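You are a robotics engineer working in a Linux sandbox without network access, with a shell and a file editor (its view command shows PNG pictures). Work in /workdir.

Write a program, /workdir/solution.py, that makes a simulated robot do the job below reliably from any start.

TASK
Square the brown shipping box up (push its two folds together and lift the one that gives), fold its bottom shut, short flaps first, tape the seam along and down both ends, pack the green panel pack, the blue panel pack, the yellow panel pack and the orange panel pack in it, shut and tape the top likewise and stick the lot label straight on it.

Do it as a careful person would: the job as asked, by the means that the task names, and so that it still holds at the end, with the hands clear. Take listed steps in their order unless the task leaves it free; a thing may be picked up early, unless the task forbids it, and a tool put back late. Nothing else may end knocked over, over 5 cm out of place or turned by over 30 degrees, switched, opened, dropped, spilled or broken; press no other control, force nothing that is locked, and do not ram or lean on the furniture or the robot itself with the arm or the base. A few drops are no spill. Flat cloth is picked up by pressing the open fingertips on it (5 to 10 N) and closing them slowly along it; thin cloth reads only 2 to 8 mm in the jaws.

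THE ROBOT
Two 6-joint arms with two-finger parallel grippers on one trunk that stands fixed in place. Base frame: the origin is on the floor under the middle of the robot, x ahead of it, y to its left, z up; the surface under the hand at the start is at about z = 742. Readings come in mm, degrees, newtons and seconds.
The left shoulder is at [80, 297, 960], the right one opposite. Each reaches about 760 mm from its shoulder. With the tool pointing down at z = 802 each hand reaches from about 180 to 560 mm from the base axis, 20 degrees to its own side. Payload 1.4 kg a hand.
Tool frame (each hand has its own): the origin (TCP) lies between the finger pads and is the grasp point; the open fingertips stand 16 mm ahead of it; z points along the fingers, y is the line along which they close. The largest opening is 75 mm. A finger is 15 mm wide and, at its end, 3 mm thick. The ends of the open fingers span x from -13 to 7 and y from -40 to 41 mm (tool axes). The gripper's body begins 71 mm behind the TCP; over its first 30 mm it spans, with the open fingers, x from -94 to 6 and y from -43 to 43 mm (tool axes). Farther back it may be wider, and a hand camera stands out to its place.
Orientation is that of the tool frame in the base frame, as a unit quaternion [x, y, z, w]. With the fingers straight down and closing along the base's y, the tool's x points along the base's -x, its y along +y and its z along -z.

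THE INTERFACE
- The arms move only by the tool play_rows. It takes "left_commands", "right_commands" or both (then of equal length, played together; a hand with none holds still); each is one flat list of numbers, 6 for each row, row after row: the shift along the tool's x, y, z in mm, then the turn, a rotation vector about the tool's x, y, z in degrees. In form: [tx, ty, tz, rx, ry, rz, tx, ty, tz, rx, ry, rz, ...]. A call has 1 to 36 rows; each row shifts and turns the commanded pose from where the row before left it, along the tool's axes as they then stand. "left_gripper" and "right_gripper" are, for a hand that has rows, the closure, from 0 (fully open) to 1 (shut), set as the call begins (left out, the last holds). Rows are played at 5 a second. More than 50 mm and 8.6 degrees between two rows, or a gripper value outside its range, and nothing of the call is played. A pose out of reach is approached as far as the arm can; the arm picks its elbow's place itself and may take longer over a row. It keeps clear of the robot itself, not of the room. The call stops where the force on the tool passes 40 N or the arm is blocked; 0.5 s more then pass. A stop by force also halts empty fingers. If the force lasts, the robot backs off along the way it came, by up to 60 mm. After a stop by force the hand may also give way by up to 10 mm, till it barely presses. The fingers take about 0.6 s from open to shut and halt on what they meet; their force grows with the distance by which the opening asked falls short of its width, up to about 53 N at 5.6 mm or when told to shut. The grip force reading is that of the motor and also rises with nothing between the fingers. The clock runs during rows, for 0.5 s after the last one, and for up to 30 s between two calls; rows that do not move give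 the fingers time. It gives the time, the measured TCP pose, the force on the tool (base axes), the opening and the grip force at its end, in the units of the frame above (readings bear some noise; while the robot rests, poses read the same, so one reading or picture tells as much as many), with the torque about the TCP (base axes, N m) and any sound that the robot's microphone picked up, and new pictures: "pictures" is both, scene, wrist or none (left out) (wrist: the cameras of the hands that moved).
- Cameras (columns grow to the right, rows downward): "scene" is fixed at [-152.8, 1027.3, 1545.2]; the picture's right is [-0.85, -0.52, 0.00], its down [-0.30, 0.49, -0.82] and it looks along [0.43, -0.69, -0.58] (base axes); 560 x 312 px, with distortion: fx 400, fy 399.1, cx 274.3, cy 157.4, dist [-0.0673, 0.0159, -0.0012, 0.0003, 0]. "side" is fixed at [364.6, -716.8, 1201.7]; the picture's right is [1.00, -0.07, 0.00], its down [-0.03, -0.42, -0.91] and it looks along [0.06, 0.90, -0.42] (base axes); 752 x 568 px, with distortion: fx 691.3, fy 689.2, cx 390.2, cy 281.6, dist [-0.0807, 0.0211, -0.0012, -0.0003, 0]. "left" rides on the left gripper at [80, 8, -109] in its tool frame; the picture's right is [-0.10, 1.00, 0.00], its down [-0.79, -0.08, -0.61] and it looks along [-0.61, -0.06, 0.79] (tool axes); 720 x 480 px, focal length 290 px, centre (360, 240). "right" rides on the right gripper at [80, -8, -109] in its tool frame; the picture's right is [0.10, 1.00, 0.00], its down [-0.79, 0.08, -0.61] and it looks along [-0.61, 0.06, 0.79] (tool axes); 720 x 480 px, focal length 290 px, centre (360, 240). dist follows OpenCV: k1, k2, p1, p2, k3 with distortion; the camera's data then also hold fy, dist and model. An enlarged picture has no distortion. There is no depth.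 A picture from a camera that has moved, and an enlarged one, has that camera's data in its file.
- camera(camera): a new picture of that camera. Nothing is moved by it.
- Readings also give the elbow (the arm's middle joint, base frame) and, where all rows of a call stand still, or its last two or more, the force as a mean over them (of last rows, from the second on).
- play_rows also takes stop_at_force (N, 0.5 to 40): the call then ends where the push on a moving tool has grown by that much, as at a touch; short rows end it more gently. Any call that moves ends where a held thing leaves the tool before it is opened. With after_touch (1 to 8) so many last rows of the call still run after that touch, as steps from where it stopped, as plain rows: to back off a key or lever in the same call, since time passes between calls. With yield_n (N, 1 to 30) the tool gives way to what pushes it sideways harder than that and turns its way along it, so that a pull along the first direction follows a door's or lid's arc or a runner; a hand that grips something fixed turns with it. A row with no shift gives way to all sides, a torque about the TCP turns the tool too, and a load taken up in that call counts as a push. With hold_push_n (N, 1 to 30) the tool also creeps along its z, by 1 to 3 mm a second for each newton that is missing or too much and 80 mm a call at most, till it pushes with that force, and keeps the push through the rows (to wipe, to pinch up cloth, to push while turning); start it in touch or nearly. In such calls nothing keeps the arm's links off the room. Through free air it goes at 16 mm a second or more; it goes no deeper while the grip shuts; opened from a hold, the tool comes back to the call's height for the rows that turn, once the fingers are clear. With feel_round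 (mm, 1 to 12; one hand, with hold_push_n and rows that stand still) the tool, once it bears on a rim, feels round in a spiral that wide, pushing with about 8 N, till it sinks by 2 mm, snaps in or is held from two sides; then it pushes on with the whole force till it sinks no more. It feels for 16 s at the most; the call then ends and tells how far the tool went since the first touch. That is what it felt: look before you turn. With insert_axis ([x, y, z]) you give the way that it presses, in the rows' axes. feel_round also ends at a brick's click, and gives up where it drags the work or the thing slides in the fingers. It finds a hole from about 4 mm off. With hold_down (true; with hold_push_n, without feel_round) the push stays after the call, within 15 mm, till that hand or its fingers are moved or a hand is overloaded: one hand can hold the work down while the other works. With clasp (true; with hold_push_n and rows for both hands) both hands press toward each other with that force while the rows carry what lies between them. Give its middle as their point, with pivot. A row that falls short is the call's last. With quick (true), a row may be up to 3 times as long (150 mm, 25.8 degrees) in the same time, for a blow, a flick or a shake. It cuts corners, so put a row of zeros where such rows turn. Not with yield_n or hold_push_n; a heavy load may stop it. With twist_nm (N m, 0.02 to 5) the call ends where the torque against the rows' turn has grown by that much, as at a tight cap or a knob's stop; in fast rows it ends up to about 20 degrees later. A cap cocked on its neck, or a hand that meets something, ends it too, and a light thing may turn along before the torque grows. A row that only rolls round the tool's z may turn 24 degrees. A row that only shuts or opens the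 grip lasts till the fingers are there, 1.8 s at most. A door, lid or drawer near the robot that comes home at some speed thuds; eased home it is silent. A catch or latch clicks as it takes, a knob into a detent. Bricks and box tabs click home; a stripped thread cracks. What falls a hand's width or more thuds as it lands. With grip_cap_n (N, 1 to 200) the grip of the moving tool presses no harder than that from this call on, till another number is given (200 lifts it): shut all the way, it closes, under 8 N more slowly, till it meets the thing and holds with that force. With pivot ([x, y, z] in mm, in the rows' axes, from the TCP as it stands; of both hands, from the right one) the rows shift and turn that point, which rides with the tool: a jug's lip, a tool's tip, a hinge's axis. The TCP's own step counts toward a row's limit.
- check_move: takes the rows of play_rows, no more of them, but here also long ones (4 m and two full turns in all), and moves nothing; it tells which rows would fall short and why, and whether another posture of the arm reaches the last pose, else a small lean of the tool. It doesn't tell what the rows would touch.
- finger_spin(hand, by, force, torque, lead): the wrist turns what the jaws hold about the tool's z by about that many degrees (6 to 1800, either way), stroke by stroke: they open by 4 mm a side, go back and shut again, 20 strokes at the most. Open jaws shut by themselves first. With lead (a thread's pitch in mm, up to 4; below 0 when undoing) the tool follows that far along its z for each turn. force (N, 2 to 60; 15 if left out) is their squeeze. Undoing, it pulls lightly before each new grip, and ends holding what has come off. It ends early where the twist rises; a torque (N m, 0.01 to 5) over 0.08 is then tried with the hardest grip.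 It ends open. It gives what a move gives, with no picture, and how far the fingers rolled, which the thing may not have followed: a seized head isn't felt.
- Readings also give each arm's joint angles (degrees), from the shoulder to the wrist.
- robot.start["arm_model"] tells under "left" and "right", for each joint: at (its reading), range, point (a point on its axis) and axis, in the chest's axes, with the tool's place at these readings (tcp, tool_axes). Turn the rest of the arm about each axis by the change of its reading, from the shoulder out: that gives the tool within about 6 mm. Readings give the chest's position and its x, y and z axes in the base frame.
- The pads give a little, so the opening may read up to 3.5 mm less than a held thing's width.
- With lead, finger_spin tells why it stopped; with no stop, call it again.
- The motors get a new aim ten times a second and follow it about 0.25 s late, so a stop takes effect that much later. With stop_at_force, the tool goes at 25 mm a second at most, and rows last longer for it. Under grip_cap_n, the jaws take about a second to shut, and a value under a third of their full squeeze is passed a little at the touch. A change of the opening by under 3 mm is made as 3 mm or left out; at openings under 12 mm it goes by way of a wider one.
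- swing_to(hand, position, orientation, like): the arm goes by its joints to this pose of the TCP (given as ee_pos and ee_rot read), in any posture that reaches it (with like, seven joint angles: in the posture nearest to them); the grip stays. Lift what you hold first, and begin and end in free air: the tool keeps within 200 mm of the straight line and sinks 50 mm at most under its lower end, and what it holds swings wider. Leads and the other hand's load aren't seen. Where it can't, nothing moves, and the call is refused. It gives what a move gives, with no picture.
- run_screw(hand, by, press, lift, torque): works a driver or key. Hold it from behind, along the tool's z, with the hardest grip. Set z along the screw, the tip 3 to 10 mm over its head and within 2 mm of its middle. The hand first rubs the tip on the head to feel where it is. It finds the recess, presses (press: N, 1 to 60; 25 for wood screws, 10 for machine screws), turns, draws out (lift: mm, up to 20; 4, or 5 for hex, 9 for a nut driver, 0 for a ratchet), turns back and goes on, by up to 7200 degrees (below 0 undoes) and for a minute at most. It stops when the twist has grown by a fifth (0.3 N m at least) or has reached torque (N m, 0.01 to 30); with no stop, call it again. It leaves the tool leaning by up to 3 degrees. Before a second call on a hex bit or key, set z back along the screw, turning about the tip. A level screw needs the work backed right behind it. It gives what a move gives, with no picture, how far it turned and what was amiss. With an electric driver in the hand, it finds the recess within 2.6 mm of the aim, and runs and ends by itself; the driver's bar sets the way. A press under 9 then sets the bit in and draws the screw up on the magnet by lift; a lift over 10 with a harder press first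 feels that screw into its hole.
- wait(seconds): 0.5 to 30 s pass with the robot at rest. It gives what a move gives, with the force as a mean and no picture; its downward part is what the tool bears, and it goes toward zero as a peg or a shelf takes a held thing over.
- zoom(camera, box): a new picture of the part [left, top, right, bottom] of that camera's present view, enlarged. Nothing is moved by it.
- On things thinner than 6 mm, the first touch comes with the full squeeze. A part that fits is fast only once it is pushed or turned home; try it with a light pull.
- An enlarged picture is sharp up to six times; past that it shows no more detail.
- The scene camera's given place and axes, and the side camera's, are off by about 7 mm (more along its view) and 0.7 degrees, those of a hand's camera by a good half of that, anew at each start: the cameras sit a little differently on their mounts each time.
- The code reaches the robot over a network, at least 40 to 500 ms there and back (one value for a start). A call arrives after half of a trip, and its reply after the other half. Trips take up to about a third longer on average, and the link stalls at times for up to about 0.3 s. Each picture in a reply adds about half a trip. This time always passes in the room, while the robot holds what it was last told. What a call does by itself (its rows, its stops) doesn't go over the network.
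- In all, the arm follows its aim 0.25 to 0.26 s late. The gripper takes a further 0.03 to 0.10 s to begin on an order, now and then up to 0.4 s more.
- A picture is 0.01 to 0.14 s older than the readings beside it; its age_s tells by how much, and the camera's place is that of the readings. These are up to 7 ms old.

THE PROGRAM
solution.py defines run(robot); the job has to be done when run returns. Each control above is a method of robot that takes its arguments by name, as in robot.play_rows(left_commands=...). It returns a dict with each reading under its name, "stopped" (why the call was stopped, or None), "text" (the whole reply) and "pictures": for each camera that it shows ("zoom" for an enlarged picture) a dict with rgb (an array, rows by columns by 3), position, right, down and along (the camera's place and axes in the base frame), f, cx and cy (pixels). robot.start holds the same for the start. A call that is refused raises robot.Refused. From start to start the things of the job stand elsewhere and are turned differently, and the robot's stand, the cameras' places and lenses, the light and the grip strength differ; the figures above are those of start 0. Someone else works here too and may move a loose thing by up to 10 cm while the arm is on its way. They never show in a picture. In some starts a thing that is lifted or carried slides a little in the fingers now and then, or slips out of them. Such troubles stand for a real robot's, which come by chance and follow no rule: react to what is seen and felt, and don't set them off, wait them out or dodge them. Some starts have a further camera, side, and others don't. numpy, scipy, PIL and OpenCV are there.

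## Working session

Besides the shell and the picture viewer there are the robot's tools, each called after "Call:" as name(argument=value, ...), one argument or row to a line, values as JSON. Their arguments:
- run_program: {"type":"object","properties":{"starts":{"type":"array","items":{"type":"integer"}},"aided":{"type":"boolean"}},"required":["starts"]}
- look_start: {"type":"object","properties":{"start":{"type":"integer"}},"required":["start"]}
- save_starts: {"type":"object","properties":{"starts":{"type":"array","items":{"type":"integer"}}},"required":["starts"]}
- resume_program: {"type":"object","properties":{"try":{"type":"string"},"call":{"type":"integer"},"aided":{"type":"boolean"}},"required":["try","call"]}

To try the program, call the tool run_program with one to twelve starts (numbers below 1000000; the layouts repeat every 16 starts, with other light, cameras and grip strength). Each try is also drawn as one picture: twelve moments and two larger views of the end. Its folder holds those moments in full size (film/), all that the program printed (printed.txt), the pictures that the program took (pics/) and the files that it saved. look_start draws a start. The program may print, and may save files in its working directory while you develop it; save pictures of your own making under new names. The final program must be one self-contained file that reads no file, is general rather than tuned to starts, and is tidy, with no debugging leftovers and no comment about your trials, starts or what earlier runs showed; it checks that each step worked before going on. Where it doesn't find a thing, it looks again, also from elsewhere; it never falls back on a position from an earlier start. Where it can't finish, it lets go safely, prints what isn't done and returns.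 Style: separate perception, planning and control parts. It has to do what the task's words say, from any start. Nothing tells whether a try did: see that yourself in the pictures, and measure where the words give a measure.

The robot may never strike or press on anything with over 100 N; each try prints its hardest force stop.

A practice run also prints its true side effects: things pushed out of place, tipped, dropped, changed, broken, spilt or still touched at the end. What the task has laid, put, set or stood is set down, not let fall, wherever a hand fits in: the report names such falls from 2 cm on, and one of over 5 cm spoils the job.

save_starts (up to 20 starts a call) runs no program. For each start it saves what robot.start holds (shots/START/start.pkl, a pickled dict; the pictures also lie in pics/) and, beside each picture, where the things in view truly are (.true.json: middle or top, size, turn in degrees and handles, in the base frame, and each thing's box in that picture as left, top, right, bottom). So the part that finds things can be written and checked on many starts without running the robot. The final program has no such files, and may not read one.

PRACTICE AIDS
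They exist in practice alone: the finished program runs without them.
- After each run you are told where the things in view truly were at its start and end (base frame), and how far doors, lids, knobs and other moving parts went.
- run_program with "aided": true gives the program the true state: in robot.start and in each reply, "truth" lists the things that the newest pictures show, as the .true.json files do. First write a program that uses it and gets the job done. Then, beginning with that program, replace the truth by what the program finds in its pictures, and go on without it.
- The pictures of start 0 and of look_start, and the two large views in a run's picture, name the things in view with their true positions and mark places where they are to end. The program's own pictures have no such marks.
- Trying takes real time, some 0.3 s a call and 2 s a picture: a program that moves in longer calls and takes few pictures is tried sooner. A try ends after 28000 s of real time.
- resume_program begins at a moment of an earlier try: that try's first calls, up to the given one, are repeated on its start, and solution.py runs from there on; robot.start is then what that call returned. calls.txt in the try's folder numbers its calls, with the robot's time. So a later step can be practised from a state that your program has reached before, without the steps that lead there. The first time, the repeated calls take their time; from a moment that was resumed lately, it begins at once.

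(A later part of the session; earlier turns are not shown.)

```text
truly, at the start (base frame, mm): brown shipping box middle [485.0, 28.0, 744.0], turned -90.0 degrees; green panel pack middle [349.0, 305.0, 760.0], turned 62.0 degrees; brown shipping box inside top [441.0, 28.0, 820.0], turned -90.0 degrees; blue panel pack middle [552.0, 241.0, 760.0], turned -32.0 degrees; yellow panel pack middle [434.0, -283.0, 761.0], turned 116.0 degrees; orange panel pack middle [535.0, -287.0, 760.0], turned 172.0 degrees; lot label middle [458.0, 355.0, 815.0], turned -66.0 degrees; brown shipping box back bottom flap middle [397.0, -122.0, 753.0], turned to 0.0 degrees (shut 90.0, open 0.0); brown shipping box right bottom flap middle [401.0, -157.0, 746.0], turned to -0.0 degrees (shut 90.0, open 0.0); brown shipping box front bottom flap middle [397.0, 28.0, 744.0], turned to 0.0 degrees (shut 90.0, open 0.0); brown shipping box left bottom flap middle [400.0, 63.0, 750.0], turned to 0.0 degrees (shut 90.0, open 0.0); brown shipping box back wall middle [486.0, -122.0, 753.0], turned to 178.0 degrees (shut 90.0, open 0.0); brown shipping box left wall middle [485.0, 63.0, 750.0], turned to 2.0 degrees (shut 90.0, open 0.0); label feeder middle [493.0, 371.0, 777.0], turned -66.0 degrees; brown shipping box back top flap middle [575.0, -121.0, 753.0], turned to 0.0 degrees (shut 90.0, open 0.0); brown shipping box front top flap middle [574.0, 29.0, 744.0], turned to 0.0 degrees (shut 90.0, open 0.0)
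truly, at the end (base frame, mm): brown shipping box middle [467.0, 29.0, 794.0], turned -49.0 degrees; green panel pack middle [432.0, 3.0, 767.0], turned 131.0 degrees; brown shipping box inside top [409.0, -21.0, 750.0], turned -49.0 degrees; blue panel pack middle [388.0, -38.0, 768.0], turned -50.0 degrees; yellow panel pack middle [423.0, 9.0, 808.0], turned -49.0 degrees; orange panel pack middle [376.0, -35.0, 808.0], turned -49.0 degrees; lot label middle [431.0, 0.0, 847.0], turned -139.0 degrees; label feeder middle [493.0, 371.0, 777.0], turned -66.0 degrees; brown shipping box back wall middle [355.0, -75.0, 794.0], turned to 92.6 degrees (shut 90.0, open 0.0); brown shipping box back top flap middle [384.0, -51.0, 845.0], turned to 90.2 degrees (shut 90.0, open 0.0); brown shipping box left wall middle [338.0, 62.0, 794.0], turned to 87.4 degrees (shut 90.0, open 0.0); brown shipping box left top flap middle [364.0, 34.0, 841.0], turned to 89.9 degrees (shut 90.0, open 0.0); brown shipping box right top flap middle [458.0, -80.0, 839.0], turned to 92.7 degrees (shut 90.0, open 0.0); brown shipping box right wall middle [484.0, -108.0, 794.0], turned to 87.4 degrees (shut 90.0, open 0.0); red tape gun middle [548.0, -431.0, 769.0], turned 11.0 degrees; brown shipping box back bottom flap middle [384.0, -51.0, 744.0], turned to 90.0 degrees (shut 90.0, open 0.0)
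truly, parts that move: brown shipping box back bottom flap turns from 90 (shut) to 0 (open) degrees: 0 at the start, 0 to 90.2 on the way, 90 at the end; brown shipping box right bottom flap turns from 90 (shut) to 0 (open) degrees: -0 at the start, -0 to 169.9 on the way, 89.7 at the end; brown shipping box front bottom flap turns from 90 (shut) to 0 (open) degrees: 0 at the start, 0 to 90.4 on the way, 90 at the end; brown shipping box left bottom flap turns from 90 (shut) to 0 (open) degrees: 0 at the start, 0 to 169.9 on the way, 89.7 at the end; brown shipping box back wall turns from 90 (shut) to 0 (open) degrees: 178 at the start, 45 to 178 on the way, 92.6 at the end; brown shipping box left wall turns from 90 (shut) to 0 (open) degrees: 2 at the start, 2 to 135 on the way, 87.4 at the end; brown shipping box back top flap turns from 90 (shut) to 0 (open) degrees: 0 at the start, -1 to 90.4 on the way, 90.2 at the end; brown shipping box front top flap turns from 90 (shut) to 0 (open) degrees: 0 at the start, 0 to 90.1 on the way, 90.1 at the end
[55] Trying again: a move was stopped in row 7 (right hand): the held thing left the tool.
[364] Trying again: the grip on the blue panel pack missed.
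[643] reached step 16 t 1235.4

start 246: the program ran to its end; ended at 1232 s after 611 calls; force stops 0; side effects: none; picture: runs/126_start246/film.png
truly, at the start (base frame, mm): brown shipping box middle [344.0, -63.0, 744.0], turned -85.0 degrees; green panel pack middle [477.0, 362.0, 760.0], turned -120.0 degrees; brown shipping box inside top [300.0, -67.0, 820.0], turned -85.0 degrees; blue panel pack middle [372.0, 193.0, 760.0], turned -23.0 degrees; yellow panel pack middle [390.0, -347.0, 760.0], turned 9.0 degrees; orange panel pack middle [517.0, -330.0, 761.0], turned -128.0 degrees; lot label middle [567.0, 248.0, 815.0], turned -66.0 degrees; brown shipping box front bottom flap middle [256.0, -71.0, 744.0], turned to 0.0 degrees (shut 90.0, open 0.0); brown shipping box back wall middle [357.0, -212.0, 753.0], turned to 178.0 degrees (shut 90.0, open 0.0); brown shipping box left wall middle [341.0, -28.0, 750.0], turned to 2.0 degrees (shut 90.0, open 0.0); brown shipping box left bottom flap middle [256.0, -35.0, 750.0], turned to 0.0 degrees (shut 90.0, open 0.0); brown shipping box back bottom flap middle [268.0, -220.0, 753.0], turned to 0.0 degrees (shut 90.0, open 0.0); brown shipping box front top flap middle [433.0, -55.0, 744.0], turned to 0.0 degrees (shut 90.0, open 0.0); brown shipping box left top flap middle [426.0, -21.0, 750.0], turned to 0.0 degrees (shut 90.0, open 0.0); brown shipping box back top flap middle [445.0, -205.0, 753.0], turned to 0.0 degrees (shut 90.0, open 0.0); label feeder middle [602.0, 263.0, 777.0], turned -66.0 degrees
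truly, at the end (base frame, mm): brown shipping box middle [465.0, 36.0, 794.0], turned -49.0 degrees; green panel pack middle [430.0, 8.0, 769.0], turned 131.0 degrees; brown shipping box inside top [408.0, -14.0, 750.0], turned -49.0 degrees; blue panel pack middle [385.0, -34.0, 768.0], turned -49.0 degrees; yellow panel pack middle [420.0, 16.0, 809.0], turned 131.0 degrees; orange panel pack middle [372.0, -27.0, 808.0], turned -47.0 degrees; lot label middle [438.0, 4.0, 847.0], turned -139.0 degrees; red tape gun middle [447.0, -474.0, 769.0], turned -8.0 degrees; brown shipping box left wall middle [336.0, 67.0, 794.0], turned to 87.4 degrees (shut 90.0, open 0.0); brown shipping box back wall middle [354.0, -70.0, 794.0], turned to 92.6 degrees (shut 90.0, open 0.0); brown shipping box left top flap middle [362.0, 39.0, 841.0], turned to 89.9 degrees (shut 90.0, open 0.0); brown shipping box back top flap middle [383.0, -45.0, 845.0], turned to 90.2 degrees (shut 90.0, open 0.0); brown shipping box front top flap middle [437.0, 11.0, 845.0], turned to 90.0 degrees (shut 90.0, open 0.0); brown shipping box left bottom flap middle [362.0, 39.0, 747.0], turned to 89.7 degrees (shut 90.0, open 0.0); brown shipping box back bottom flap middle [383.0, -45.0, 744.0], turned to 90.0 degrees (shut 90.0, open 0.0); label feeder middle [602.0, 263.0, 777.0], turned -66.0 degrees
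truly, parts that move: brown shipping box front bottom flap turns from 90 (shut) to 0 (open) degrees: 0 at the start, 0 to 90.4 on the way, 90 at the end; brown shipping box back wall turns from 90 (shut) to 0 (open) degrees: 178 at the start, 45 to 178 on the way, 92.6 at the end; brown shipping box left wall turns from 90 (shut) to 0 (open) degrees: 2 at the start, 2 to 135 on the way, 87.4 at the end; brown shipping box left bottom flap turns from 90 (shut) to 0 (open) degrees: 0 at the start, 0 to 170.7 on the way, 89.7 at the end; brown shipping box back bottom flap turns from 90 (shut) to 0 (open) degrees: 0 at the start, 0 to 90.2 on the way, 90 at the end; brown shipping box front top flap turns from 90 (shut) to 0 (open) degrees: 0 at the start, 0 to 90.1 on the way, 90 at the end; brown shipping box left top flap turns from 90 (shut) to 0 (open) degrees: 0 at the start, -0.5 to 98.4 on the way, 89.9 at the end; brown shipping box back top flap turns from 90 (shut) to 0 (open) degrees: 0 at the start, -1.2 to 90.3 on the way, 90.2 at the end
[363] Trying again: the grip on the yellow panel pack missed.
[611] reached step 16 t 1232.1

start 247: the program ran to its end; ended at 935 s after 524 calls; force stops 1, the hardest at 40 N; side effects: none; picture: runs/126_start247/film.png
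truly, at the start (base frame, mm): brown shipping box middle [363.0, -91.0, 744.0], turned -82.0 degrees; green panel pack middle [317.0, 171.0, 760.0], turned 103.0 degrees; brown shipping box inside top [319.0, -96.0, 820.0], turned -82.0 degrees; blue panel pack middle [550.0, 85.0, 760.0], turned -9.0 degrees; yellow panel pack middle [388.0, -400.0, 761.0], turned 53.0 degrees; orange panel pack middle [596.0, -414.0, 761.0], turned -40.0 degrees; lot label middle [493.0, 214.0, 815.0], turned -74.0 degrees; brown shipping box back wall middle [383.0, -239.0, 753.0], turned to 178.0 degrees (shut 90.0, open 0.0); brown shipping box back bottom flap middle [294.0, -251.0, 753.0], turned to 0.0 degrees (shut 90.0, open 0.0); brown shipping box back top flap middle [471.0, -228.0, 753.0], turned to 0.0 degrees (shut 90.0, open 0.0); brown shipping box front bottom flap middle [275.0, -102.0, 744.0], turned to 0.0 degrees (shut 90.0, open 0.0); brown shipping box left bottom flap middle [274.0, -67.0, 750.0], turned to 0.0 degrees (shut 90.0, open 0.0); brown shipping box left wall middle [358.0, -56.0, 750.0], turned to 2.0 degrees (shut 90.0, open 0.0); brown shipping box front top flap middle [451.0, -79.0, 744.0], turned to 0.0 degrees (shut 90.0, open 0.0); brown shipping box left top flap middle [443.0, -45.0, 750.0], turned to 0.0 degrees (shut 90.0, open 0.0); label feeder middle [529.0, 224.0, 777.0], turned -74.0 degrees
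truly, at the end (base frame, mm): brown shipping box middle [470.0, 27.0, 794.0], turned -88.0 degrees; green panel pack middle [438.0, 242.0, 760.0], turned 85.0 degrees; brown shipping box inside top [394.0, 23.0, 750.0], turned -88.0 degrees; blue panel pack middle [501.0, 358.0, 760.0], turned 8.0 degrees; yellow panel pack middle [283.0, -439.0, 760.0], turned 58.0 degrees; orange panel pack middle [596.0, -414.0, 761.0], turned -40.0 degrees; lot label middle [493.0, 213.0, 815.0], turned -73.0 degrees; label feeder middle [530.0, 224.0, 777.0], turned -74.0 degrees; brown shipping box left wall middle [389.0, 132.0, 794.0], turned to 87.4 degrees (shut 90.0, open 0.0); brown shipping box left top flap middle [389.0, 132.0, 879.0], turned to 0.0 degrees (shut 90.0, open 0.0); brown shipping box left bottom flap middle [392.0, 94.0, 748.0], turned to 90.3 degrees (shut 90.0, open 0.0); brown shipping box front bottom flap middle [432.0, 25.0, 744.0], turned to 90.3 degrees (shut 90.0, open 0.0); brown shipping box back top flap middle [318.0, 14.0, 883.0], turned to 0.8 degrees (shut 90.0, open 0.0); brown shipping box right top flap middle [399.0, -92.0, 879.0], turned to -0.0 degrees (shut 90.0, open 0.0); brown shipping box front top flap middle [470.0, 26.0, 883.0], turned to 1.0 degrees (shut 90.0, open 0.0); brown shipping box back bottom flap middle [355.0, 15.0, 744.0], turned to 90.2 degrees (shut 90.0, open 0.0)
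truly, parts that move: brown shipping box back wall turns from 90 (shut) to 0 (open) degrees: 178 at the start, 45 to 178 on the way, 92.6 at the end; brown shipping box back bottom flap turns from 90 (shut) to 0 (open) degrees: 0 at the start, 0 to 90.2 on the way, 90.2 at the end; brown shipping box back top flap turns from 90 (shut) to 0 (open) degrees: 0 at the start, -0.6 to 1.4 on the way, 0.8 at the end; brown shipping box front bottom flap turns from 90 (shut) to 0 (open) degrees: 0 at the start, 0 to 90.4 on the way, 90.3 at the end; brown shipping box left bottom flap turns from 90 (shut) to 0 (open) degrees: 0 at the start, 0 to 169.9 on the way, 90.3 at the end; brown shipping box left wall turns from 90 (shut) to 0 (open) degrees: 2 at the start, 2 to 135 on the way, 87.4 at the end; brown shipping box front top flap turns from 90 (shut) to 0 (open) degrees: 0 at the start, 0 to 2.7 on the way, 1 at the end; brown shipping box left top flap turns from 90 (shut) to 0 (open) degrees: 0 at the start, 0 to 0 on the way, 0 at the end
[383] Trying again: a move was stopped in row 13 (left hand): the held thing left the tool.
[424] Trying again: a move was stopped in row 3 (left hand): the held thing left the tool.
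[465] Trying again: the grip on the green panel pack missed.
[476] Trying again: a move was stopped in row 4 (left hand): the held thing left the tool.
[514] Trying again: a move was out of reach.
[524] EXC step 6 Setback('a move was stopped in row 1 (left hand): the force on the tool passed its limit at 40 N (th
[524] ['move_pack:2292', 'take_pack:2276', 'take:2174', 'grip:1957', 'play:1906']

start 248: the program ran to its end; ended at 1279 s after 590 calls; force stops 0; side effects: none; picture: runs/126_start248/film.png
truly, at the start (base frame, mm): brown shipping box middle [437.0, -46.0, 744.0], turned -99.0 degrees; green panel pack middle [256.0, 231.0, 760.0], turned 21.0 degrees; brown shipping box inside top [393.0, -38.0, 820.0], turned -99.0 degrees; blue panel pack middle [530.0, 169.0, 760.0], turned -93.0 degrees; yellow panel pack middle [273.0, -317.0, 761.0], turned 0.0 degrees; orange panel pack middle [404.0, -338.0, 760.0], turned 6.0 degrees; lot label middle [460.0, 295.0, 815.0], turned -57.0 degrees; brown shipping box back bottom flap middle [325.0, -179.0, 753.0], turned to 0.0 degrees (shut 90.0, open 0.0); brown shipping box right bottom flap middle [324.0, -215.0, 746.0], turned to -0.0 degrees (shut 90.0, open 0.0); brown shipping box front bottom flap middle [349.0, -31.0, 744.0], turned to 0.0 degrees (shut 90.0, open 0.0); brown shipping box back wall middle [413.0, -194.0, 753.0], turned to 178.0 degrees (shut 90.0, open 0.0); brown shipping box left bottom flap middle [359.0, 3.0, 750.0], turned to 0.0 degrees (shut 90.0, open 0.0); brown shipping box right wall middle [408.0, -228.0, 746.0], turned to 2.0 degrees (shut 90.0, open 0.0); brown shipping box left wall middle [443.0, -11.0, 750.0], turned to 2.0 degrees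 (shut 90.0, open 0.0); brown shipping box back top flap middle [501.0, -208.0, 753.0], turned to 0.0 degrees (shut 90.0, open 0.0); brown shipping box right top flap middle [491.0, -242.0, 746.0], turned to -0.0 degrees (shut 90.0, open 0.0)
truly, at the end (base frame, mm): brown shipping box middle [438.0, 14.0, 794.0], turned -50.0 degrees; green panel pack middle [399.0, -14.0, 768.0], turned -50.0 degrees; brown shipping box inside top [379.0, -36.0, 750.0], turned -50.0 degrees; blue panel pack middle [352.0, -52.0, 768.0], turned -52.0 degrees; yellow panel pack middle [395.0, -9.0, 808.0], turned 131.0 degrees; orange panel pack middle [347.0, -50.0, 808.0], turned 130.0 degrees; lot label middle [409.0, -9.0, 847.0], turned -140.0 degrees; red tape gun middle [333.0, -482.0, 769.0], turned -16.0 degrees; label feeder middle [491.0, 315.0, 777.0], turned -57.0 degrees; brown shipping box back top flap middle [354.0, -66.0, 845.0], turned to 90.2 degrees (shut 90.0, open 0.0); brown shipping box back wall middle [324.0, -90.0, 794.0], turned to 92.6 degrees (shut 90.0, open 0.0); brown shipping box right top flap middle [427.0, -96.0, 839.0], turned to 93.0 degrees (shut 90.0, open 0.0); brown shipping box right wall middle [453.0, -124.0, 794.0], turned to 87.4 degrees (shut 90.0, open 0.0); brown shipping box left wall middle [309.0, 47.0, 794.0], turned to 87.4 degrees (shut 90.0, open 0.0); brown shipping box left top flap middle [335.0, 19.0, 841.0], turned to 89.9 degrees (shut 90.0, open 0.0); brown shipping box back bottom flap middle [354.0, -66.0, 744.0], turned to 90.0 degrees (shut 90.0, open 0.0)
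truly, parts that move: brown shipping box back bottom flap turns from 90 (shut) to 0 (open) degrees: 0 at the start, -0.2 to 90.4 on the way, 90 at the end; brown shipping box right bottom flap turns from 90 (shut) to 0 (open) degrees: -0 at the start, -0 to 169.4 on the way, 89.8 at the end; brown shipping box front bottom flap turns from 90 (shut) to 0 (open) degrees: 0 at the start, -0.3 to 90.4 on the way, 90 at the end; brown shipping box back wall turns from 90 (shut) to 0 (open) degrees: 178 at the start, 45 to 178 on the way, 92.6 at the end; brown shipping box left bottom flap turns from 90 (shut) to 0 (open) degrees: 0 at the start, 0 to 170 on the way, 89.7 at the end; brown shipping box right wall turns from 90 (shut) to 0 (open) degrees: 2 at the start, 2 to 135 on the way, 87.4 at the end; brown shipping box left wall turns from 90 (shut) to 0 (open) degrees: 2 at the start, 2 to 135 on the way, 87.4 at the end; brown shipping box back top flap turns from 90 (shut) to 0 (open) degrees: 0 at the start, -0.9 to 90.4 on the way, 90.2 at the end
[590] reached step 16 t 1279.3
```

```bash
cd /workdir && ls && python3 tools/tr.py 126 247 @6 -h -t green 2>&1 | cut -c1-220 | head -230
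```

```text
build.py
dev
final_v1.py
old
pics
runs
shots
solution.py
src
start0
tools
view
341 688s flip    green(302,220,760)y116 t0
       STEP 6 pack the green panel pack | need grip the green panel pack 20.0
344 692s move_pack>take_pack>take    
       see green [300.9 219.8 780.4] 116.2 [] share 1.0 doubt 1.44
351 704s take_pack>take>grip L  l[298,220,771] F[1,1,2] w50.2 green(302,219,761)y115 t2
353 704s take_pack>take>check_load    
       load True [  6.7   1.2 -10.5]
354 707s move_pack>take_pack>take L  l[286,214,823] F[0,0,-2] w45.2 green(292,214,800)y116 t11
       need put the green panel pack aside 20.0
355 709s set_down>go>travel L  l[288,265,822] F[2,0,-2] w45.2 green(291,260,800)y80 t12
357 710s move_pack>set_down>check_load    
       load True [-1.3  1.2 -6.7]
358 712s put_in>move_pack>set_down L  l[298,255,785] F[-2,2,4] w45.2 green(302,250,764)y80 t12
359 714s put_in>move_pack>set_down L  l[302,254,780] F[-2,0,10] w47.1 green(304,250,762)y80 t6
360 715s let_lie>release>shift L  l[302,255,780] F[-3,1,12] w47.1 green(305,250,762)y80 t6
361 717s let_lie>release>grip L  l[302,254,781] F[-1,0,0] w58.1 green(307,249,760)y80 t0
364 720s move_pack>set_down>let_lie    
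       see green [305.1 248.9 780.4] 80.2 [] share 1.0 doubt 1.68 | need grip the green panel pack 19.34
367 722s put_in>take_pack>take    
       see green [304.5 248.8 780.3] 80.0 [] share 1.0 doubt 1.44
373 733s take_pack>take>grip L  l[305,251,773] F[1,0,-1] w45.2 green(306,249,760)y80 t0
375 734s take_pack>take>check_load    
       load True [ 4.9  0.1 -6.4]
376 736s put_in>take_pack>take L  l[304,250,828] F[0,0,-1] w45.2 green(304,248,815)y80 t1
379 738s put_in>see_box>watch_box    
       see box [393.1  21.5 843.2] -88.2 [-1.9 -0.5 -2.2  1.4  1.6] share 0.95 doubt 1.31
381 739s put_in>way_in>check_load    
       load True [ 4.3  0.2 -7.5] | need reach into the box 20.0
383 745s put_in>go>travel L  l[405,214,1006] F[2,0,1] w27.7 green(420,243,760)y87 t0 stopped:stopped in row 13 (left hand): the held thing left the tool; the comma
       PRINT Trying again: a move was stopped in row 13 (left hand): the held thing left the tool.
412 779s locate>find>look_around    
       see green [418.2 243.2 781.3] 86.8 [] share 0.84 doubt 1.06 | need grip the green panel pack 1.02
415 784s move_pack>take_pack>take    
       see green [419.4 244.6 780.2] 87.2 [] share 1.0 doubt 1.55
421 794s take_pack>take>grip L  l[418,241,774] F[0,-1,1] w54.3 green(421,243,760)y87 t1
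423 794s take_pack>take>check_load    
       load True [-2.8  3.  -9.1]
424 796s move_pack>take_pack>take L  l[411,240,796] F[0,0,-1] w41.4 green(422,243,760)y87 t0 stopped:stopped in row 3 (left hand): the held thing left the tool; the comman
       PRINT Trying again: a move was stopped in row 3 (left hand): the held thing left the tool.
425 798s recover LR  l[396,243,840] F[1,0,-1] w11.4 r[200,-140,1014] F[-1,0,-1] w74.5 green(424,243,760)y86 t0
453 828s locate>find>look_around    
       see green [422.9 244.1 780.4] 86.2 [] share 0.81 doubt 1.08 | need grip the green panel pack -4.4
456 834s move_pack>take_pack>take    
       see green [422.6 244.6 780.1] 86.4 [] share 1.0 doubt 1.42
465 849s move_pack>take_pack>take    
       see green [422.3 242.7 780.2] 86.0 [] share 1.0 doubt 1.45 | PRINT Trying again: the grip on the green panel pack missed.
466 851s recover LR  l[400,253,889] F[1,-1,-1] w57.8 r[203,-141,1016] F[0,-1,-1] w74.5 
       need grip the green panel pack -3.29
469 858s move_pack>take_pack>take    
       see green [422.9 243.4 780.2] 86.2 [] share 1.0 doubt 1.53
473 865s take_pack>take>grip L  l[422,239,775] F[0,0,2] w54.3 green(425,243,760)y86 t1
475 866s take_pack>take>check_load    
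       load True [-3.8  3.2 -8.3]
476 868s move_pack>take_pack>take L  l[411,239,805] F[1,0,-1] w29.6 green(426,243,760)y86 t0 stopped:stopped in row 4 (left hand): the held thing left the tool; the comman
       PRINT Trying again: a move was stopped in row 4 (left hand): the held thing left the tool.
505 900s locate>find>look_around    
       see green [419.7 245.1 785.2] 85.5 [] share 0.92 doubt 1.11 | need grip the green panel pack -0.06
508 906s move_pack>take_pack>take    
       see green [420.1 242.8 786.1] 85.9 [] share 1.0 doubt 1.71
510 910s take_pack>take>shift L  l[422,240,786] F[-2,0,3] w57.0 green(430,243,764)y86 t10
511 911s take_pack>take>settle L  l[422,239,785] F[-4,2,5] w57.0 green(430,243,764)y86 t11
512 912s take_pack>take>settle L  l[424,239,784] F[-5,3,10] w57.0 green(431,243,765)y86 t13
513 914s take_pack>take>grip L  l[425,239,784] F[-3,2,10] w55.9 green(432,243,765)y86 t14
514 916s take_pack>take>grip L  l[424,239,784] F[0,0,1] w57.8 green(430,243,760)y86 t0 left hand out of reach, approached as far as the arm can:row 1 (row 1: the arm can't take that pose fro
       PRINT Trying again: a move was out of reach.
515 918s recover LR  l[397,239,814] F[0,1,0] w57.8 r[202,-142,1015] F[1,0,-1] w74.5 green(424,243,760)y86 t0
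       need grip the green panel pack -3.09
519 926s move_pack>take_pack>take    
       see green [419.7 244.8 786.2] 85.7 [] share 1.0 doubt 2.07
524 935s take_pack>take>grip L  l[422,254,792] F[0,0,1] w32.7 green(438,242,760)y85 t0 stopped:stopped in row 1 (left hand): the force on the tool passed its limit a
...
```

```bash
cd /workdir && cat src/70_control.py && cat src/80_worker.py
```

```text
# ======================================================================================
# Control: moving the hands
# ======================================================================================

ROWS_PER_CALL = 36


class Rig:
    """Moves the hands by their true poses and keeps the latest readings."""

    def __init__(self, robot):
        self.robot, self.reading = robot, robot.start
        self.arms = {hand: Arm(hand) for hand in HANDS}
        self.aim = {hand: self.read_pose(hand) for hand in HANDS}
        self.last = dict.fromkeys(HANDS)
        self.loads = dict.fromkeys(HANDS)
        self.unsure = dict.fromkeys(HANDS, False)

    def read_pose(self, hand):
        return Pose(self.reading[hand + '_ee_pos'], Rotation.from_quat(self.reading[hand + '_ee_rot']).as_matrix())

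    def angles(self, hand):
        return np.array(self.reading[hand + '_joint angles'])[[0, 1, 3, 4, 5, 6]]

    def asked(self, hand):
        return self.arms[hand].inverse(self.aim[hand])[0]

    def opening(self, hand):
        return self.reading[hand + '_width']

    def torques(self, hand):
        """Outside torques on the joints, from how far the motors trail their command."""
        return np.clip((self.angles(hand) - self.asked(hand)) / JOINT_GIVE, -3, 3)

    def tool(self, hand):
        """Where the tool truly is."""
        return self.arms[hand].correction(self.angles(hand), self.torques(hand)) @ self.read_pose(hand)

    def weight(self, hand):
        return Step(None).forces(self.loads[hand])

    def target(self, hand):
        """The true pose that the present command stands for."""
        return self.last[hand].pose if self.last[hand] else self.arms[hand].pose_at(self.asked(hand), self.weight(hand))

    def angles_for(self, hand, goal):
        step = as_step(goal)
        return self.arms[hand].angles_for(step.pose, step.forces(self.loads[hand]))

    def look(self, *hands):
        """New pictures from these hands' cameras, once they have come to rest."""
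        self.play({hand: [self.aim[hand]] for hand in hands}, pictures='wrist')
        return [View(self.reading['pictures'][hand], self.arms[hand], self.angles(hand), self.opening(hand), self.torques(hand),
                     Body(self.arms[OTHER[hand]], self.opening(OTHER[hand])).spheres(self.angles(OTHER[hand]))) for hand in hands]

    def call(self, control, **arguments):
        try:
            self.reading = getattr(self.robot, control)(**arguments)
        except self.robot.Refused as refusal:
            self.last = dict.fromkeys(HANDS)
            raise Setback('a move was refused (%s)' % refusal) from refusal

    def play(self, commands, openings=None, **options):
        """Plays commanded poses, one a row."""
        count = max(map(len, commands.values()))
        commands = {hand: poses + poses[-1:] * (count - len(poses)) for hand, poses in commands.items()}
        for first in range(0, count, ROWS_PER_CALL):
            parts = {hand: [self.aim[hand]] + poses[first:first + ROWS_PER_CALL] for hand, poses in commands.items()}
            arguments = {hand + '_gripper': 1 - float(mm) / WIDEST for hand, mm in (openings or {}).items() if mm is not None}
            for hand, poses in parts.items():
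                steps = [a.inv() @ b for a, b in zip(poses, poses[1:])]
                arguments[hand + '_commands'] = [float(x) for step in steps for x in (*step.p, *to_rotvec(step.R))]
            self.call('play_rows', **arguments, **options)
            self.aim.update({hand: poses[-1] for hand, poses in parts.items()})
            stopped = self.reading['stopped']
            if stopped or 'hand out of reach' in self.reading['text']:
                for hand, poses in parts.items():
                    self.doubt_aim(hand, stopped and self.aim_after_stop(hand, poses))
                    if re.search(hand + ' hand.*left the tool', stopped or ''):
                        self.loads[hand] = None
                raise Setback('a move was ' + (stopped or 'out of reach').split(';')[0])

    def doubt_aim(self, hand, likely=None):
        """Takes the command to be this pose, or else the one that would hold the free arm where it is."""
        arm, q = self.arms[hand], self.angles(hand)
        self.aim[hand] = likely or arm.forward(q - JOINT_GIVE * arm.torques(q, self.weight(hand)))
        self.last[hand], self.unsure[hand] = None, True

    def aim_after_stop(self, hand, poses):
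        """A touch leaves the command on the rows' line, as far along as the tool got; other stops leave it at the tool."""
        if 'now the measured one' in self.reading['stopped']:
            return self.read_pose(hand)
        named = re.search(r'row (\d+)', self.reading['stopped'])
        last = min(int(named.group(1)), len(poses) - 1) if named else len(poses) - 1
        first = max(last - 3, 0) if named else 0
        line = [poses[i].blend(poses[i + 1], part) for i in range(first, last) for part in np.linspace(0, 1, 11)]
        now = self.read_pose(hand)
        return min(line[::-1] or poses[:1], key=lambda pose: np.hypot(*(pose.gap(now) * vec(1, 3))))

    def resync(self, hand):
        """In free air: makes the robot's commanded pose the known one again."""
        aim, self.unsure[hand] = self.aim[hand], False
        self.call('swing_to', hand=hand, position=aim.p.tolist(), orientation=Rotation.from_matrix(aim.R).as_quat().tolist(),
                  like=list(self.reading[hand + '_joint angles']))

    def follow(self, paths, openings=None, step=30, spin=6, rest=0, **options):
        """Leads the hands through their waypoints together, `step` mm and `spin` degrees a row at most."""
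        at = {hand: self.last[hand] or Step(self.target(hand)) for hand in paths}
        drift = {hand: self.asked(hand) - self.angles_for(hand, at[hand])[0] for hand in paths}
        commands = {hand: [] for hand in paths}
        for i in range(max(map(len, paths.values()))):
            to = {hand: as_step(path[min(i, len(path) - 1)]) for hand, path in paths.items()}
            count = 1
            for hand in paths:
                now, then = (commands[hand] or [self.aim[hand]])[-1], self.arms[hand].forward(self.angles_for(hand, to[hand])[0])
                count = max(count, int(np.ceil(np.max(now.gap(then) / vec(step, spin)))))
            for hand in paths:
                for part in np.arange(1, count + 1) / count:
                    q = self.angles_for(hand, at[hand].blend(to[hand], part))[0] + drift[hand] * (1 - part) * (i == 0)
                    commands[hand].append(self.arms[hand].command(q))
            at = to
        self.last.update(at)
        self.play({hand: poses + poses[-1:] * rest for hand, poses in commands.items()}, openings, **options)

    def move(self, hand, *waypoints, **options):
        self.follow({hand: waypoints}, **options)

    def shift(self, hand, by, **options):
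        self.move(hand, self.target(hand).moved(by), **options)

    def grip(self, hand, opening, rows=3, **options):
        self.play({hand: [self.aim[hand]] * rows}, {hand: opening}, **options)

    def overshoot(self, hand):
        """How far the pressing point of the tool lies beyond its intended place, along its push."""
        step = self.last[hand]
        return (self.tool(hand) @ step.at - step.pose @ step.at) @ unit(step.push)

    def sweep(self, routes, openings=None, pace=1.0):
        """Leads the arms by their joints through lists of joint angles."""
        commands = {}
        for hand, route in routes.items():
            if self.unsure[hand]:
                self.resync(hand)
            arm = self.arms[hand]
            commands[hand], at, self.last[hand] = [], self.asked(hand), None
            for q in route:
                probe = [arm.command(at + (q - at) * part) for part in np.linspace(0, 1, 21)]
                count = int(np.ceil(max(1, 20 * np.max([a.gap(b) / vec(42, 8) / pace for a, b in zip(probe, probe[1:])]))))
                commands[hand] += [arm.command(at + (q - at) * (k + 1) / count) for k in range(count)]
                commands[hand] += commands[hand][-1:] * (q is not route[-1])
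                at = q
        self.play(commands, openings)

    def body(self, hand, opening=None):
        return Body(self.arms[hand], self.opening(hand) if opening is None else opening, self.loads[hand] and self.loads[hand].spheres)

    def spheres(self, hand):
        return self.body(hand).spheres(self.angles(hand))

    def travel(self, hand, goal, blocks, opening=None):
        """Takes a hand through free air to a pose, clear of the blocks and of the other arm."""
        arm, pose, space = self.arms[hand], as_step(goal).pose, Space(blocks, self.spheres(OTHER[hand]))
        if arm.angles_for(pose)[1] < -8:
            raise Setback('a place is out of the %s arm\'s reach' % hand)
        ends = arm.angles_for(self.target(hand))[0], arm.angles_for(pose)[0]
        before = self.opening(hand)
        after = before if opening is None else opening
        tight = abs(after - before) > 8 and min(space.clearance(self.body(hand, max(before, after)), q) for q in ends) < 12
        if tight and after < before:
            self.grip(hand, after, 2)
        route = find_route(self.body(hand, min(before, after) if tight else max(before, after)), space, *ends)
        route = [q - JOINT_GIVE * arm.torques(q, self.weight(hand)) for q in route[:-1]] + [self.angles_for(hand, pose)[0]]
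        self.sweep({hand: route}, None if tight else {hand: opening}, .7 if self.loads[hand] else 1)
        if self.tool(hand).gap(pose)[0] > 25:
            self.doubt_aim(hand)
            raise Setback('something holds the %s arm back' % hand)
        if tight and after > before:
            self.grip(hand, after, 2)

    def settle(self, hand, tolerance=1.0, goal=None):
        """Nudges a resting hand until it is truly where it was sent."""
        goal = goal or self.target(hand)
        for _ in range(2):
            tool, target = self.tool(hand), self.target(hand)
            if not tolerance < np.max(tool.gap(goal) / vec(1, .7)) < 10:
                break
            self.move(hand, Pose(target.p + goal.p - tool.p, goal.R @ tool.R.T @ target.R))


# ======================================================================================
# Control: looking, picking up and setting down
# ======================================================================================

ATTEMPTS = 6


class Worker:
    """The robot's basic skills."""

    def __init__(self, robot):
        self.rig, self.scene = Rig(robot), Scene()
        self.plan = Planner(self.rig.arms, self.scene)

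    def persist(self, action, *arguments):
        """Does something, backing off and starting anew after each setback."""
        for attempt in range(ATTEMPTS):
            try:
                if attempt:
                    self.recover()
                return action(*arguments)
            except Setback as setback:
                if attempt == ATTEMPTS - 1:
                    raise
                print('Trying again: %s.' % setback)

    def recover(self):
        """Takes the hands off whatever they touch, and sets a pack or the gun back where it was taken from."""
        rig, paths = self.rig, {}
        for hand in HANDS:
            tool = rig.tool(hand)
            ways = [tool.moved(EZ * up - tool.R[:, 2] * back) for up, back in ((15, 35), (35, 10), (0, 35), (0, 15), (0, 0))]
            motions = [Motion(hand, [way], rig.opening(hand), rig.loads[hand]) for way in ways]
            paths[hand] = [tool] + self.plan.choose(motions, self.plan.space(spheres=rig.spheres(OTHER[hand])))[0].steps
        rig.follow(paths, step=10)
        for hand, load in rig.loads.items():
            if load and load.thing.name in MOVABLE:
                if rig.opening(hand) < 12:
                    rig.loads[hand] = None
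                else:
                    self.set_down(hand, self.plan.way_back(hand, load))

    def go(self, hand, goal, opening=None, then=()):
        """Takes a hand to a pose; the other hand first makes way for that and for the waypoints that follow."""
        rig, other = self.rig, OTHER[hand]
        there = self.plan.swept([Motion(hand, [goal, *then], WIDEST, rig.loads[hand])])
        pressing = rig.last[other] and rig.last[other].push.any()
        if not pressing and not rig.loads[other] and apart(there, rig.spheres(other)) < (30 if then else 5):
            rig.travel(other, self.rest_pose(other), self.scene.blocks())
        rig.travel(hand, goal, self.scene.blocks(), opening)

    def rest_pose(self, hand):
        return self.rig.arms[hand].pose_at(vec(*SURVEY_POSTURES[0]))

    def perform(self, motions, step=10):
        """Brings both hands to the box and leads them through their motions together."""
        for motion in motions:
            self.go(motion.hand, motion.steps[0], motion.opening)
        self.confirm_box()
        self.rig.follow({motion.hand: motion.steps[1:] for motion in motions}, step=step)

    # ---- looking

    def look_around(self, aside=0, ahead=0):
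        """Views of the whole table from both hands, turned aside and pitched ahead by these angles."""
        rig, views = self.rig, []
        for posture in np.array(SURVEY_POSTURES, float) - (aside, 0, 0, ahead, 0, aside):
            for hand in HANDS:
                pose = rig.arms[hand].forward(posture)
                space = self.plan.space(spheres=rig.spheres(OTHER[hand]))
                if not rig.loads[hand] and self.plan.rate(Motion(hand, [pose], WIDEST), space=space) > -30 \
                        and space.clearance(rig.body(hand, WIDEST), posture) > 10:
                    rig.travel(hand, rig.arms[hand].pose_at(posture), self.scene.blocks(), WIDEST)
                    views += rig.look(hand)
        return views

    def note(self, name, views):
        """Updates a thing's place from these views; gives the thing if they show it."""
        found = recognise(self.scene[name], views, self.scene) if views else None
        if not found:
            return None
        thing, sighting = found
        thing.joints = sighting.joints
        return self.scene.put(thing, at_height(sighting.pose, thing.z))

    def find(self, name, views=()):
        """Finds a thing in these views, or else by looking around from several places."""
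        thing, further = self.note(name, views), []
        for angles in ((0, 0), (25, 0), (10, 22)):
            if not thing:
                further += self.look_around(*angles)
                thing = self.note(name, further)
        if not thing and name == 'tape gun':
            thing = find_leaning_gun(further, self.scene)
        if not thing:
            raise Setback('the %s is not to be seen' % title(name))
        return thing

    def face(self, hand, point, bearing, *standoff):
        """Points a hand's camera at a place."""
        space = self.plan.space(spheres=self.rig.spheres(OTHER[hand]))
        self.go(hand, self.plan.viewpoint(hand, point, bearing, space, *standoff), WIDEST)

    def watch_box(self, bearings=(-60, 60)):
        """Views of the box from each free hand."""
        middle = self.scene['box'].blocks()[0].pose.p
        hands = [hand for hand in HANDS if not self.rig.loads[hand]]
        for hand in hands:
            self.face(hand, middle, bearings[HANDS.index(hand)])
        return self.rig.look(*hands)

    def see_box(self, form=None, pose=None):
        """Looks at the box, which is expected to have this form and pose."""
        self.scene.put(form or self.scene['box'], pose or self.scene['box'].pose)
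        return self.find('box', self.watch_box())

    def confirm_box(self):
        """A last look from where the hands are, to make sure that the box and the things round it are where they expect them."""
        box, views = self.scene['box'], self.rig.look(*HANDS)
        sighting = fit_shape(Shape(box.shape.layers, box.joints, box.shape.spreads, tolerance=7), views, box.pose)
        if sighting.share < .5 or sighting.sound() and moved_much(box.pose, sighting.pose, 18, 8):
            self.note('box', views)
            raise Setback('the box has moved')
        if self.keep_track(views):
            raise Setback('something has been moved')

    def keep_track(self, views):
        """Notes the packs and the gun where these views show them shifted; tells whether any is."""
        things = [thing for name, thing in self.scene.items() if name in MOVABLE and thing.pose]
        places = [(thing, moved_to(thing, views, self.scene)) for thing in things]
        return any([self.scene.put(thing, place) for thing, place in places if place])

    # ---- picking up and setting down

    def locate(self, name):
        return self.scene[name] if self.scene[name].pose else self.find(name)

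    def take(self, hand, name, choose_grip, force=None):
        """Grips a thing where a last look from above finds it, and lifts it; gives the tool's pose at the grip."""
        rig, thing, (opening, usual_force) = self.rig, self.locate(name), HANDLING[name]
        for _ in range(ATTEMPTS):
            grip, expected, rest = choose_grip(thing), thing.pose, thing.rest
            above = self.plan.hover(hand, expected @ grip, (75, 55))
            self.go(hand, above, opening)
            views = rig.look(hand)
            thing = self.find(name, views)
            if thing.rest != rest:
                raise Setback('the %s is %s' % (title(name), thing.rest))
            if not self.keep_track(views) and not moved_much(expected, thing.pose) and not moved_much(above, rig.target(hand)):
                break
        else:
            raise Setback('the %s does not stay put' % title(name))
        tool = thing.pose @ grip
        self.plan.missed.append(tool)
        rig.move(hand, withdrawn(tool, 38), step=12, openings={hand: self.plan.opening(thing, tool)})
        rig.settle(hand)
        rig.shift(hand, tool.p - withdrawn(tool, 38).p, step=9)
        rig.settle(hand, goal=tool)
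        rig.grip(hand, 0, 5, grip_cap_n=force or usual_force)
        if not -8 <= rig.opening(hand) - thing.size[1] <= 8 + 12 * abs(grip.R[2, 1]) or rig.tool(hand).gap(tool)[0] > 10:
            rig.grip(hand, opening, grip_cap_n=200)
            rig.move(hand, above)
            self.note(name, rig.look(hand))
            raise Setback('the grip on the %s missed' % title(name))
        self.plan.missed.pop()
        rig.loads[hand] = Load(thing, grip if name in PACK_COLOURS else squared(grip))
        thing.source, thing.pose = thing.pose, None
        self.check_load(hand)
        rig.move(hand, withdrawn(tool, 55), step=9)
        return tool

    def check_load(self, hand):
        """Notes how the held thing lies between the fingers; tells whether it is seen to sit properly."""
        rig, load = self.rig, self.rig.loads[hand]
        grip = seen_grip(load.thing, load.grip, *rig.look(hand))
        rig.loads[hand] = Load(load.thing, grip or load.grip)
        return bool(grip)

    def release(self, hand, opening):
        self.rig.last[hand], self.rig.loads[hand] = Step(self.rig.target(hand)), None
        self.rig.shift(hand, 0 * EZ)
        self.rig.grip(hand, opening, grip_cap_n=200)

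    def set_down(self, hand, place):
        """Sets the held thing down on the table."""
        rig, thing = self.rig, self.rig.loads[hand].thing
        self.go(hand, self.plan.hover(hand, place @ rig.loads[hand].grip, (55,) if thing.name in PACK_COLOURS else (110, 80, 55)))
        self.check_load(hand)
        tool = place @ rig.loads[hand].grip
        rig.move(hand, tool.moved(EZ * 40), tool.moved(EZ * 8), step=10)
        rig.move(hand, tool.moved(-EZ), step=4)
        return self.let_lie(hand, thing, place)

    def let_lie(self, hand, thing, place):
        """Lets go of a thing that has come down at this place, and sees where it lies."""
        self.release(hand, HANDLING[thing.name][0])
        self.scene.put(thing, place)
        self.rig.move(hand, withdrawn(self.rig.target(hand), 56), step=15)
        return self.find(thing.name, self.rig.look(hand))
```

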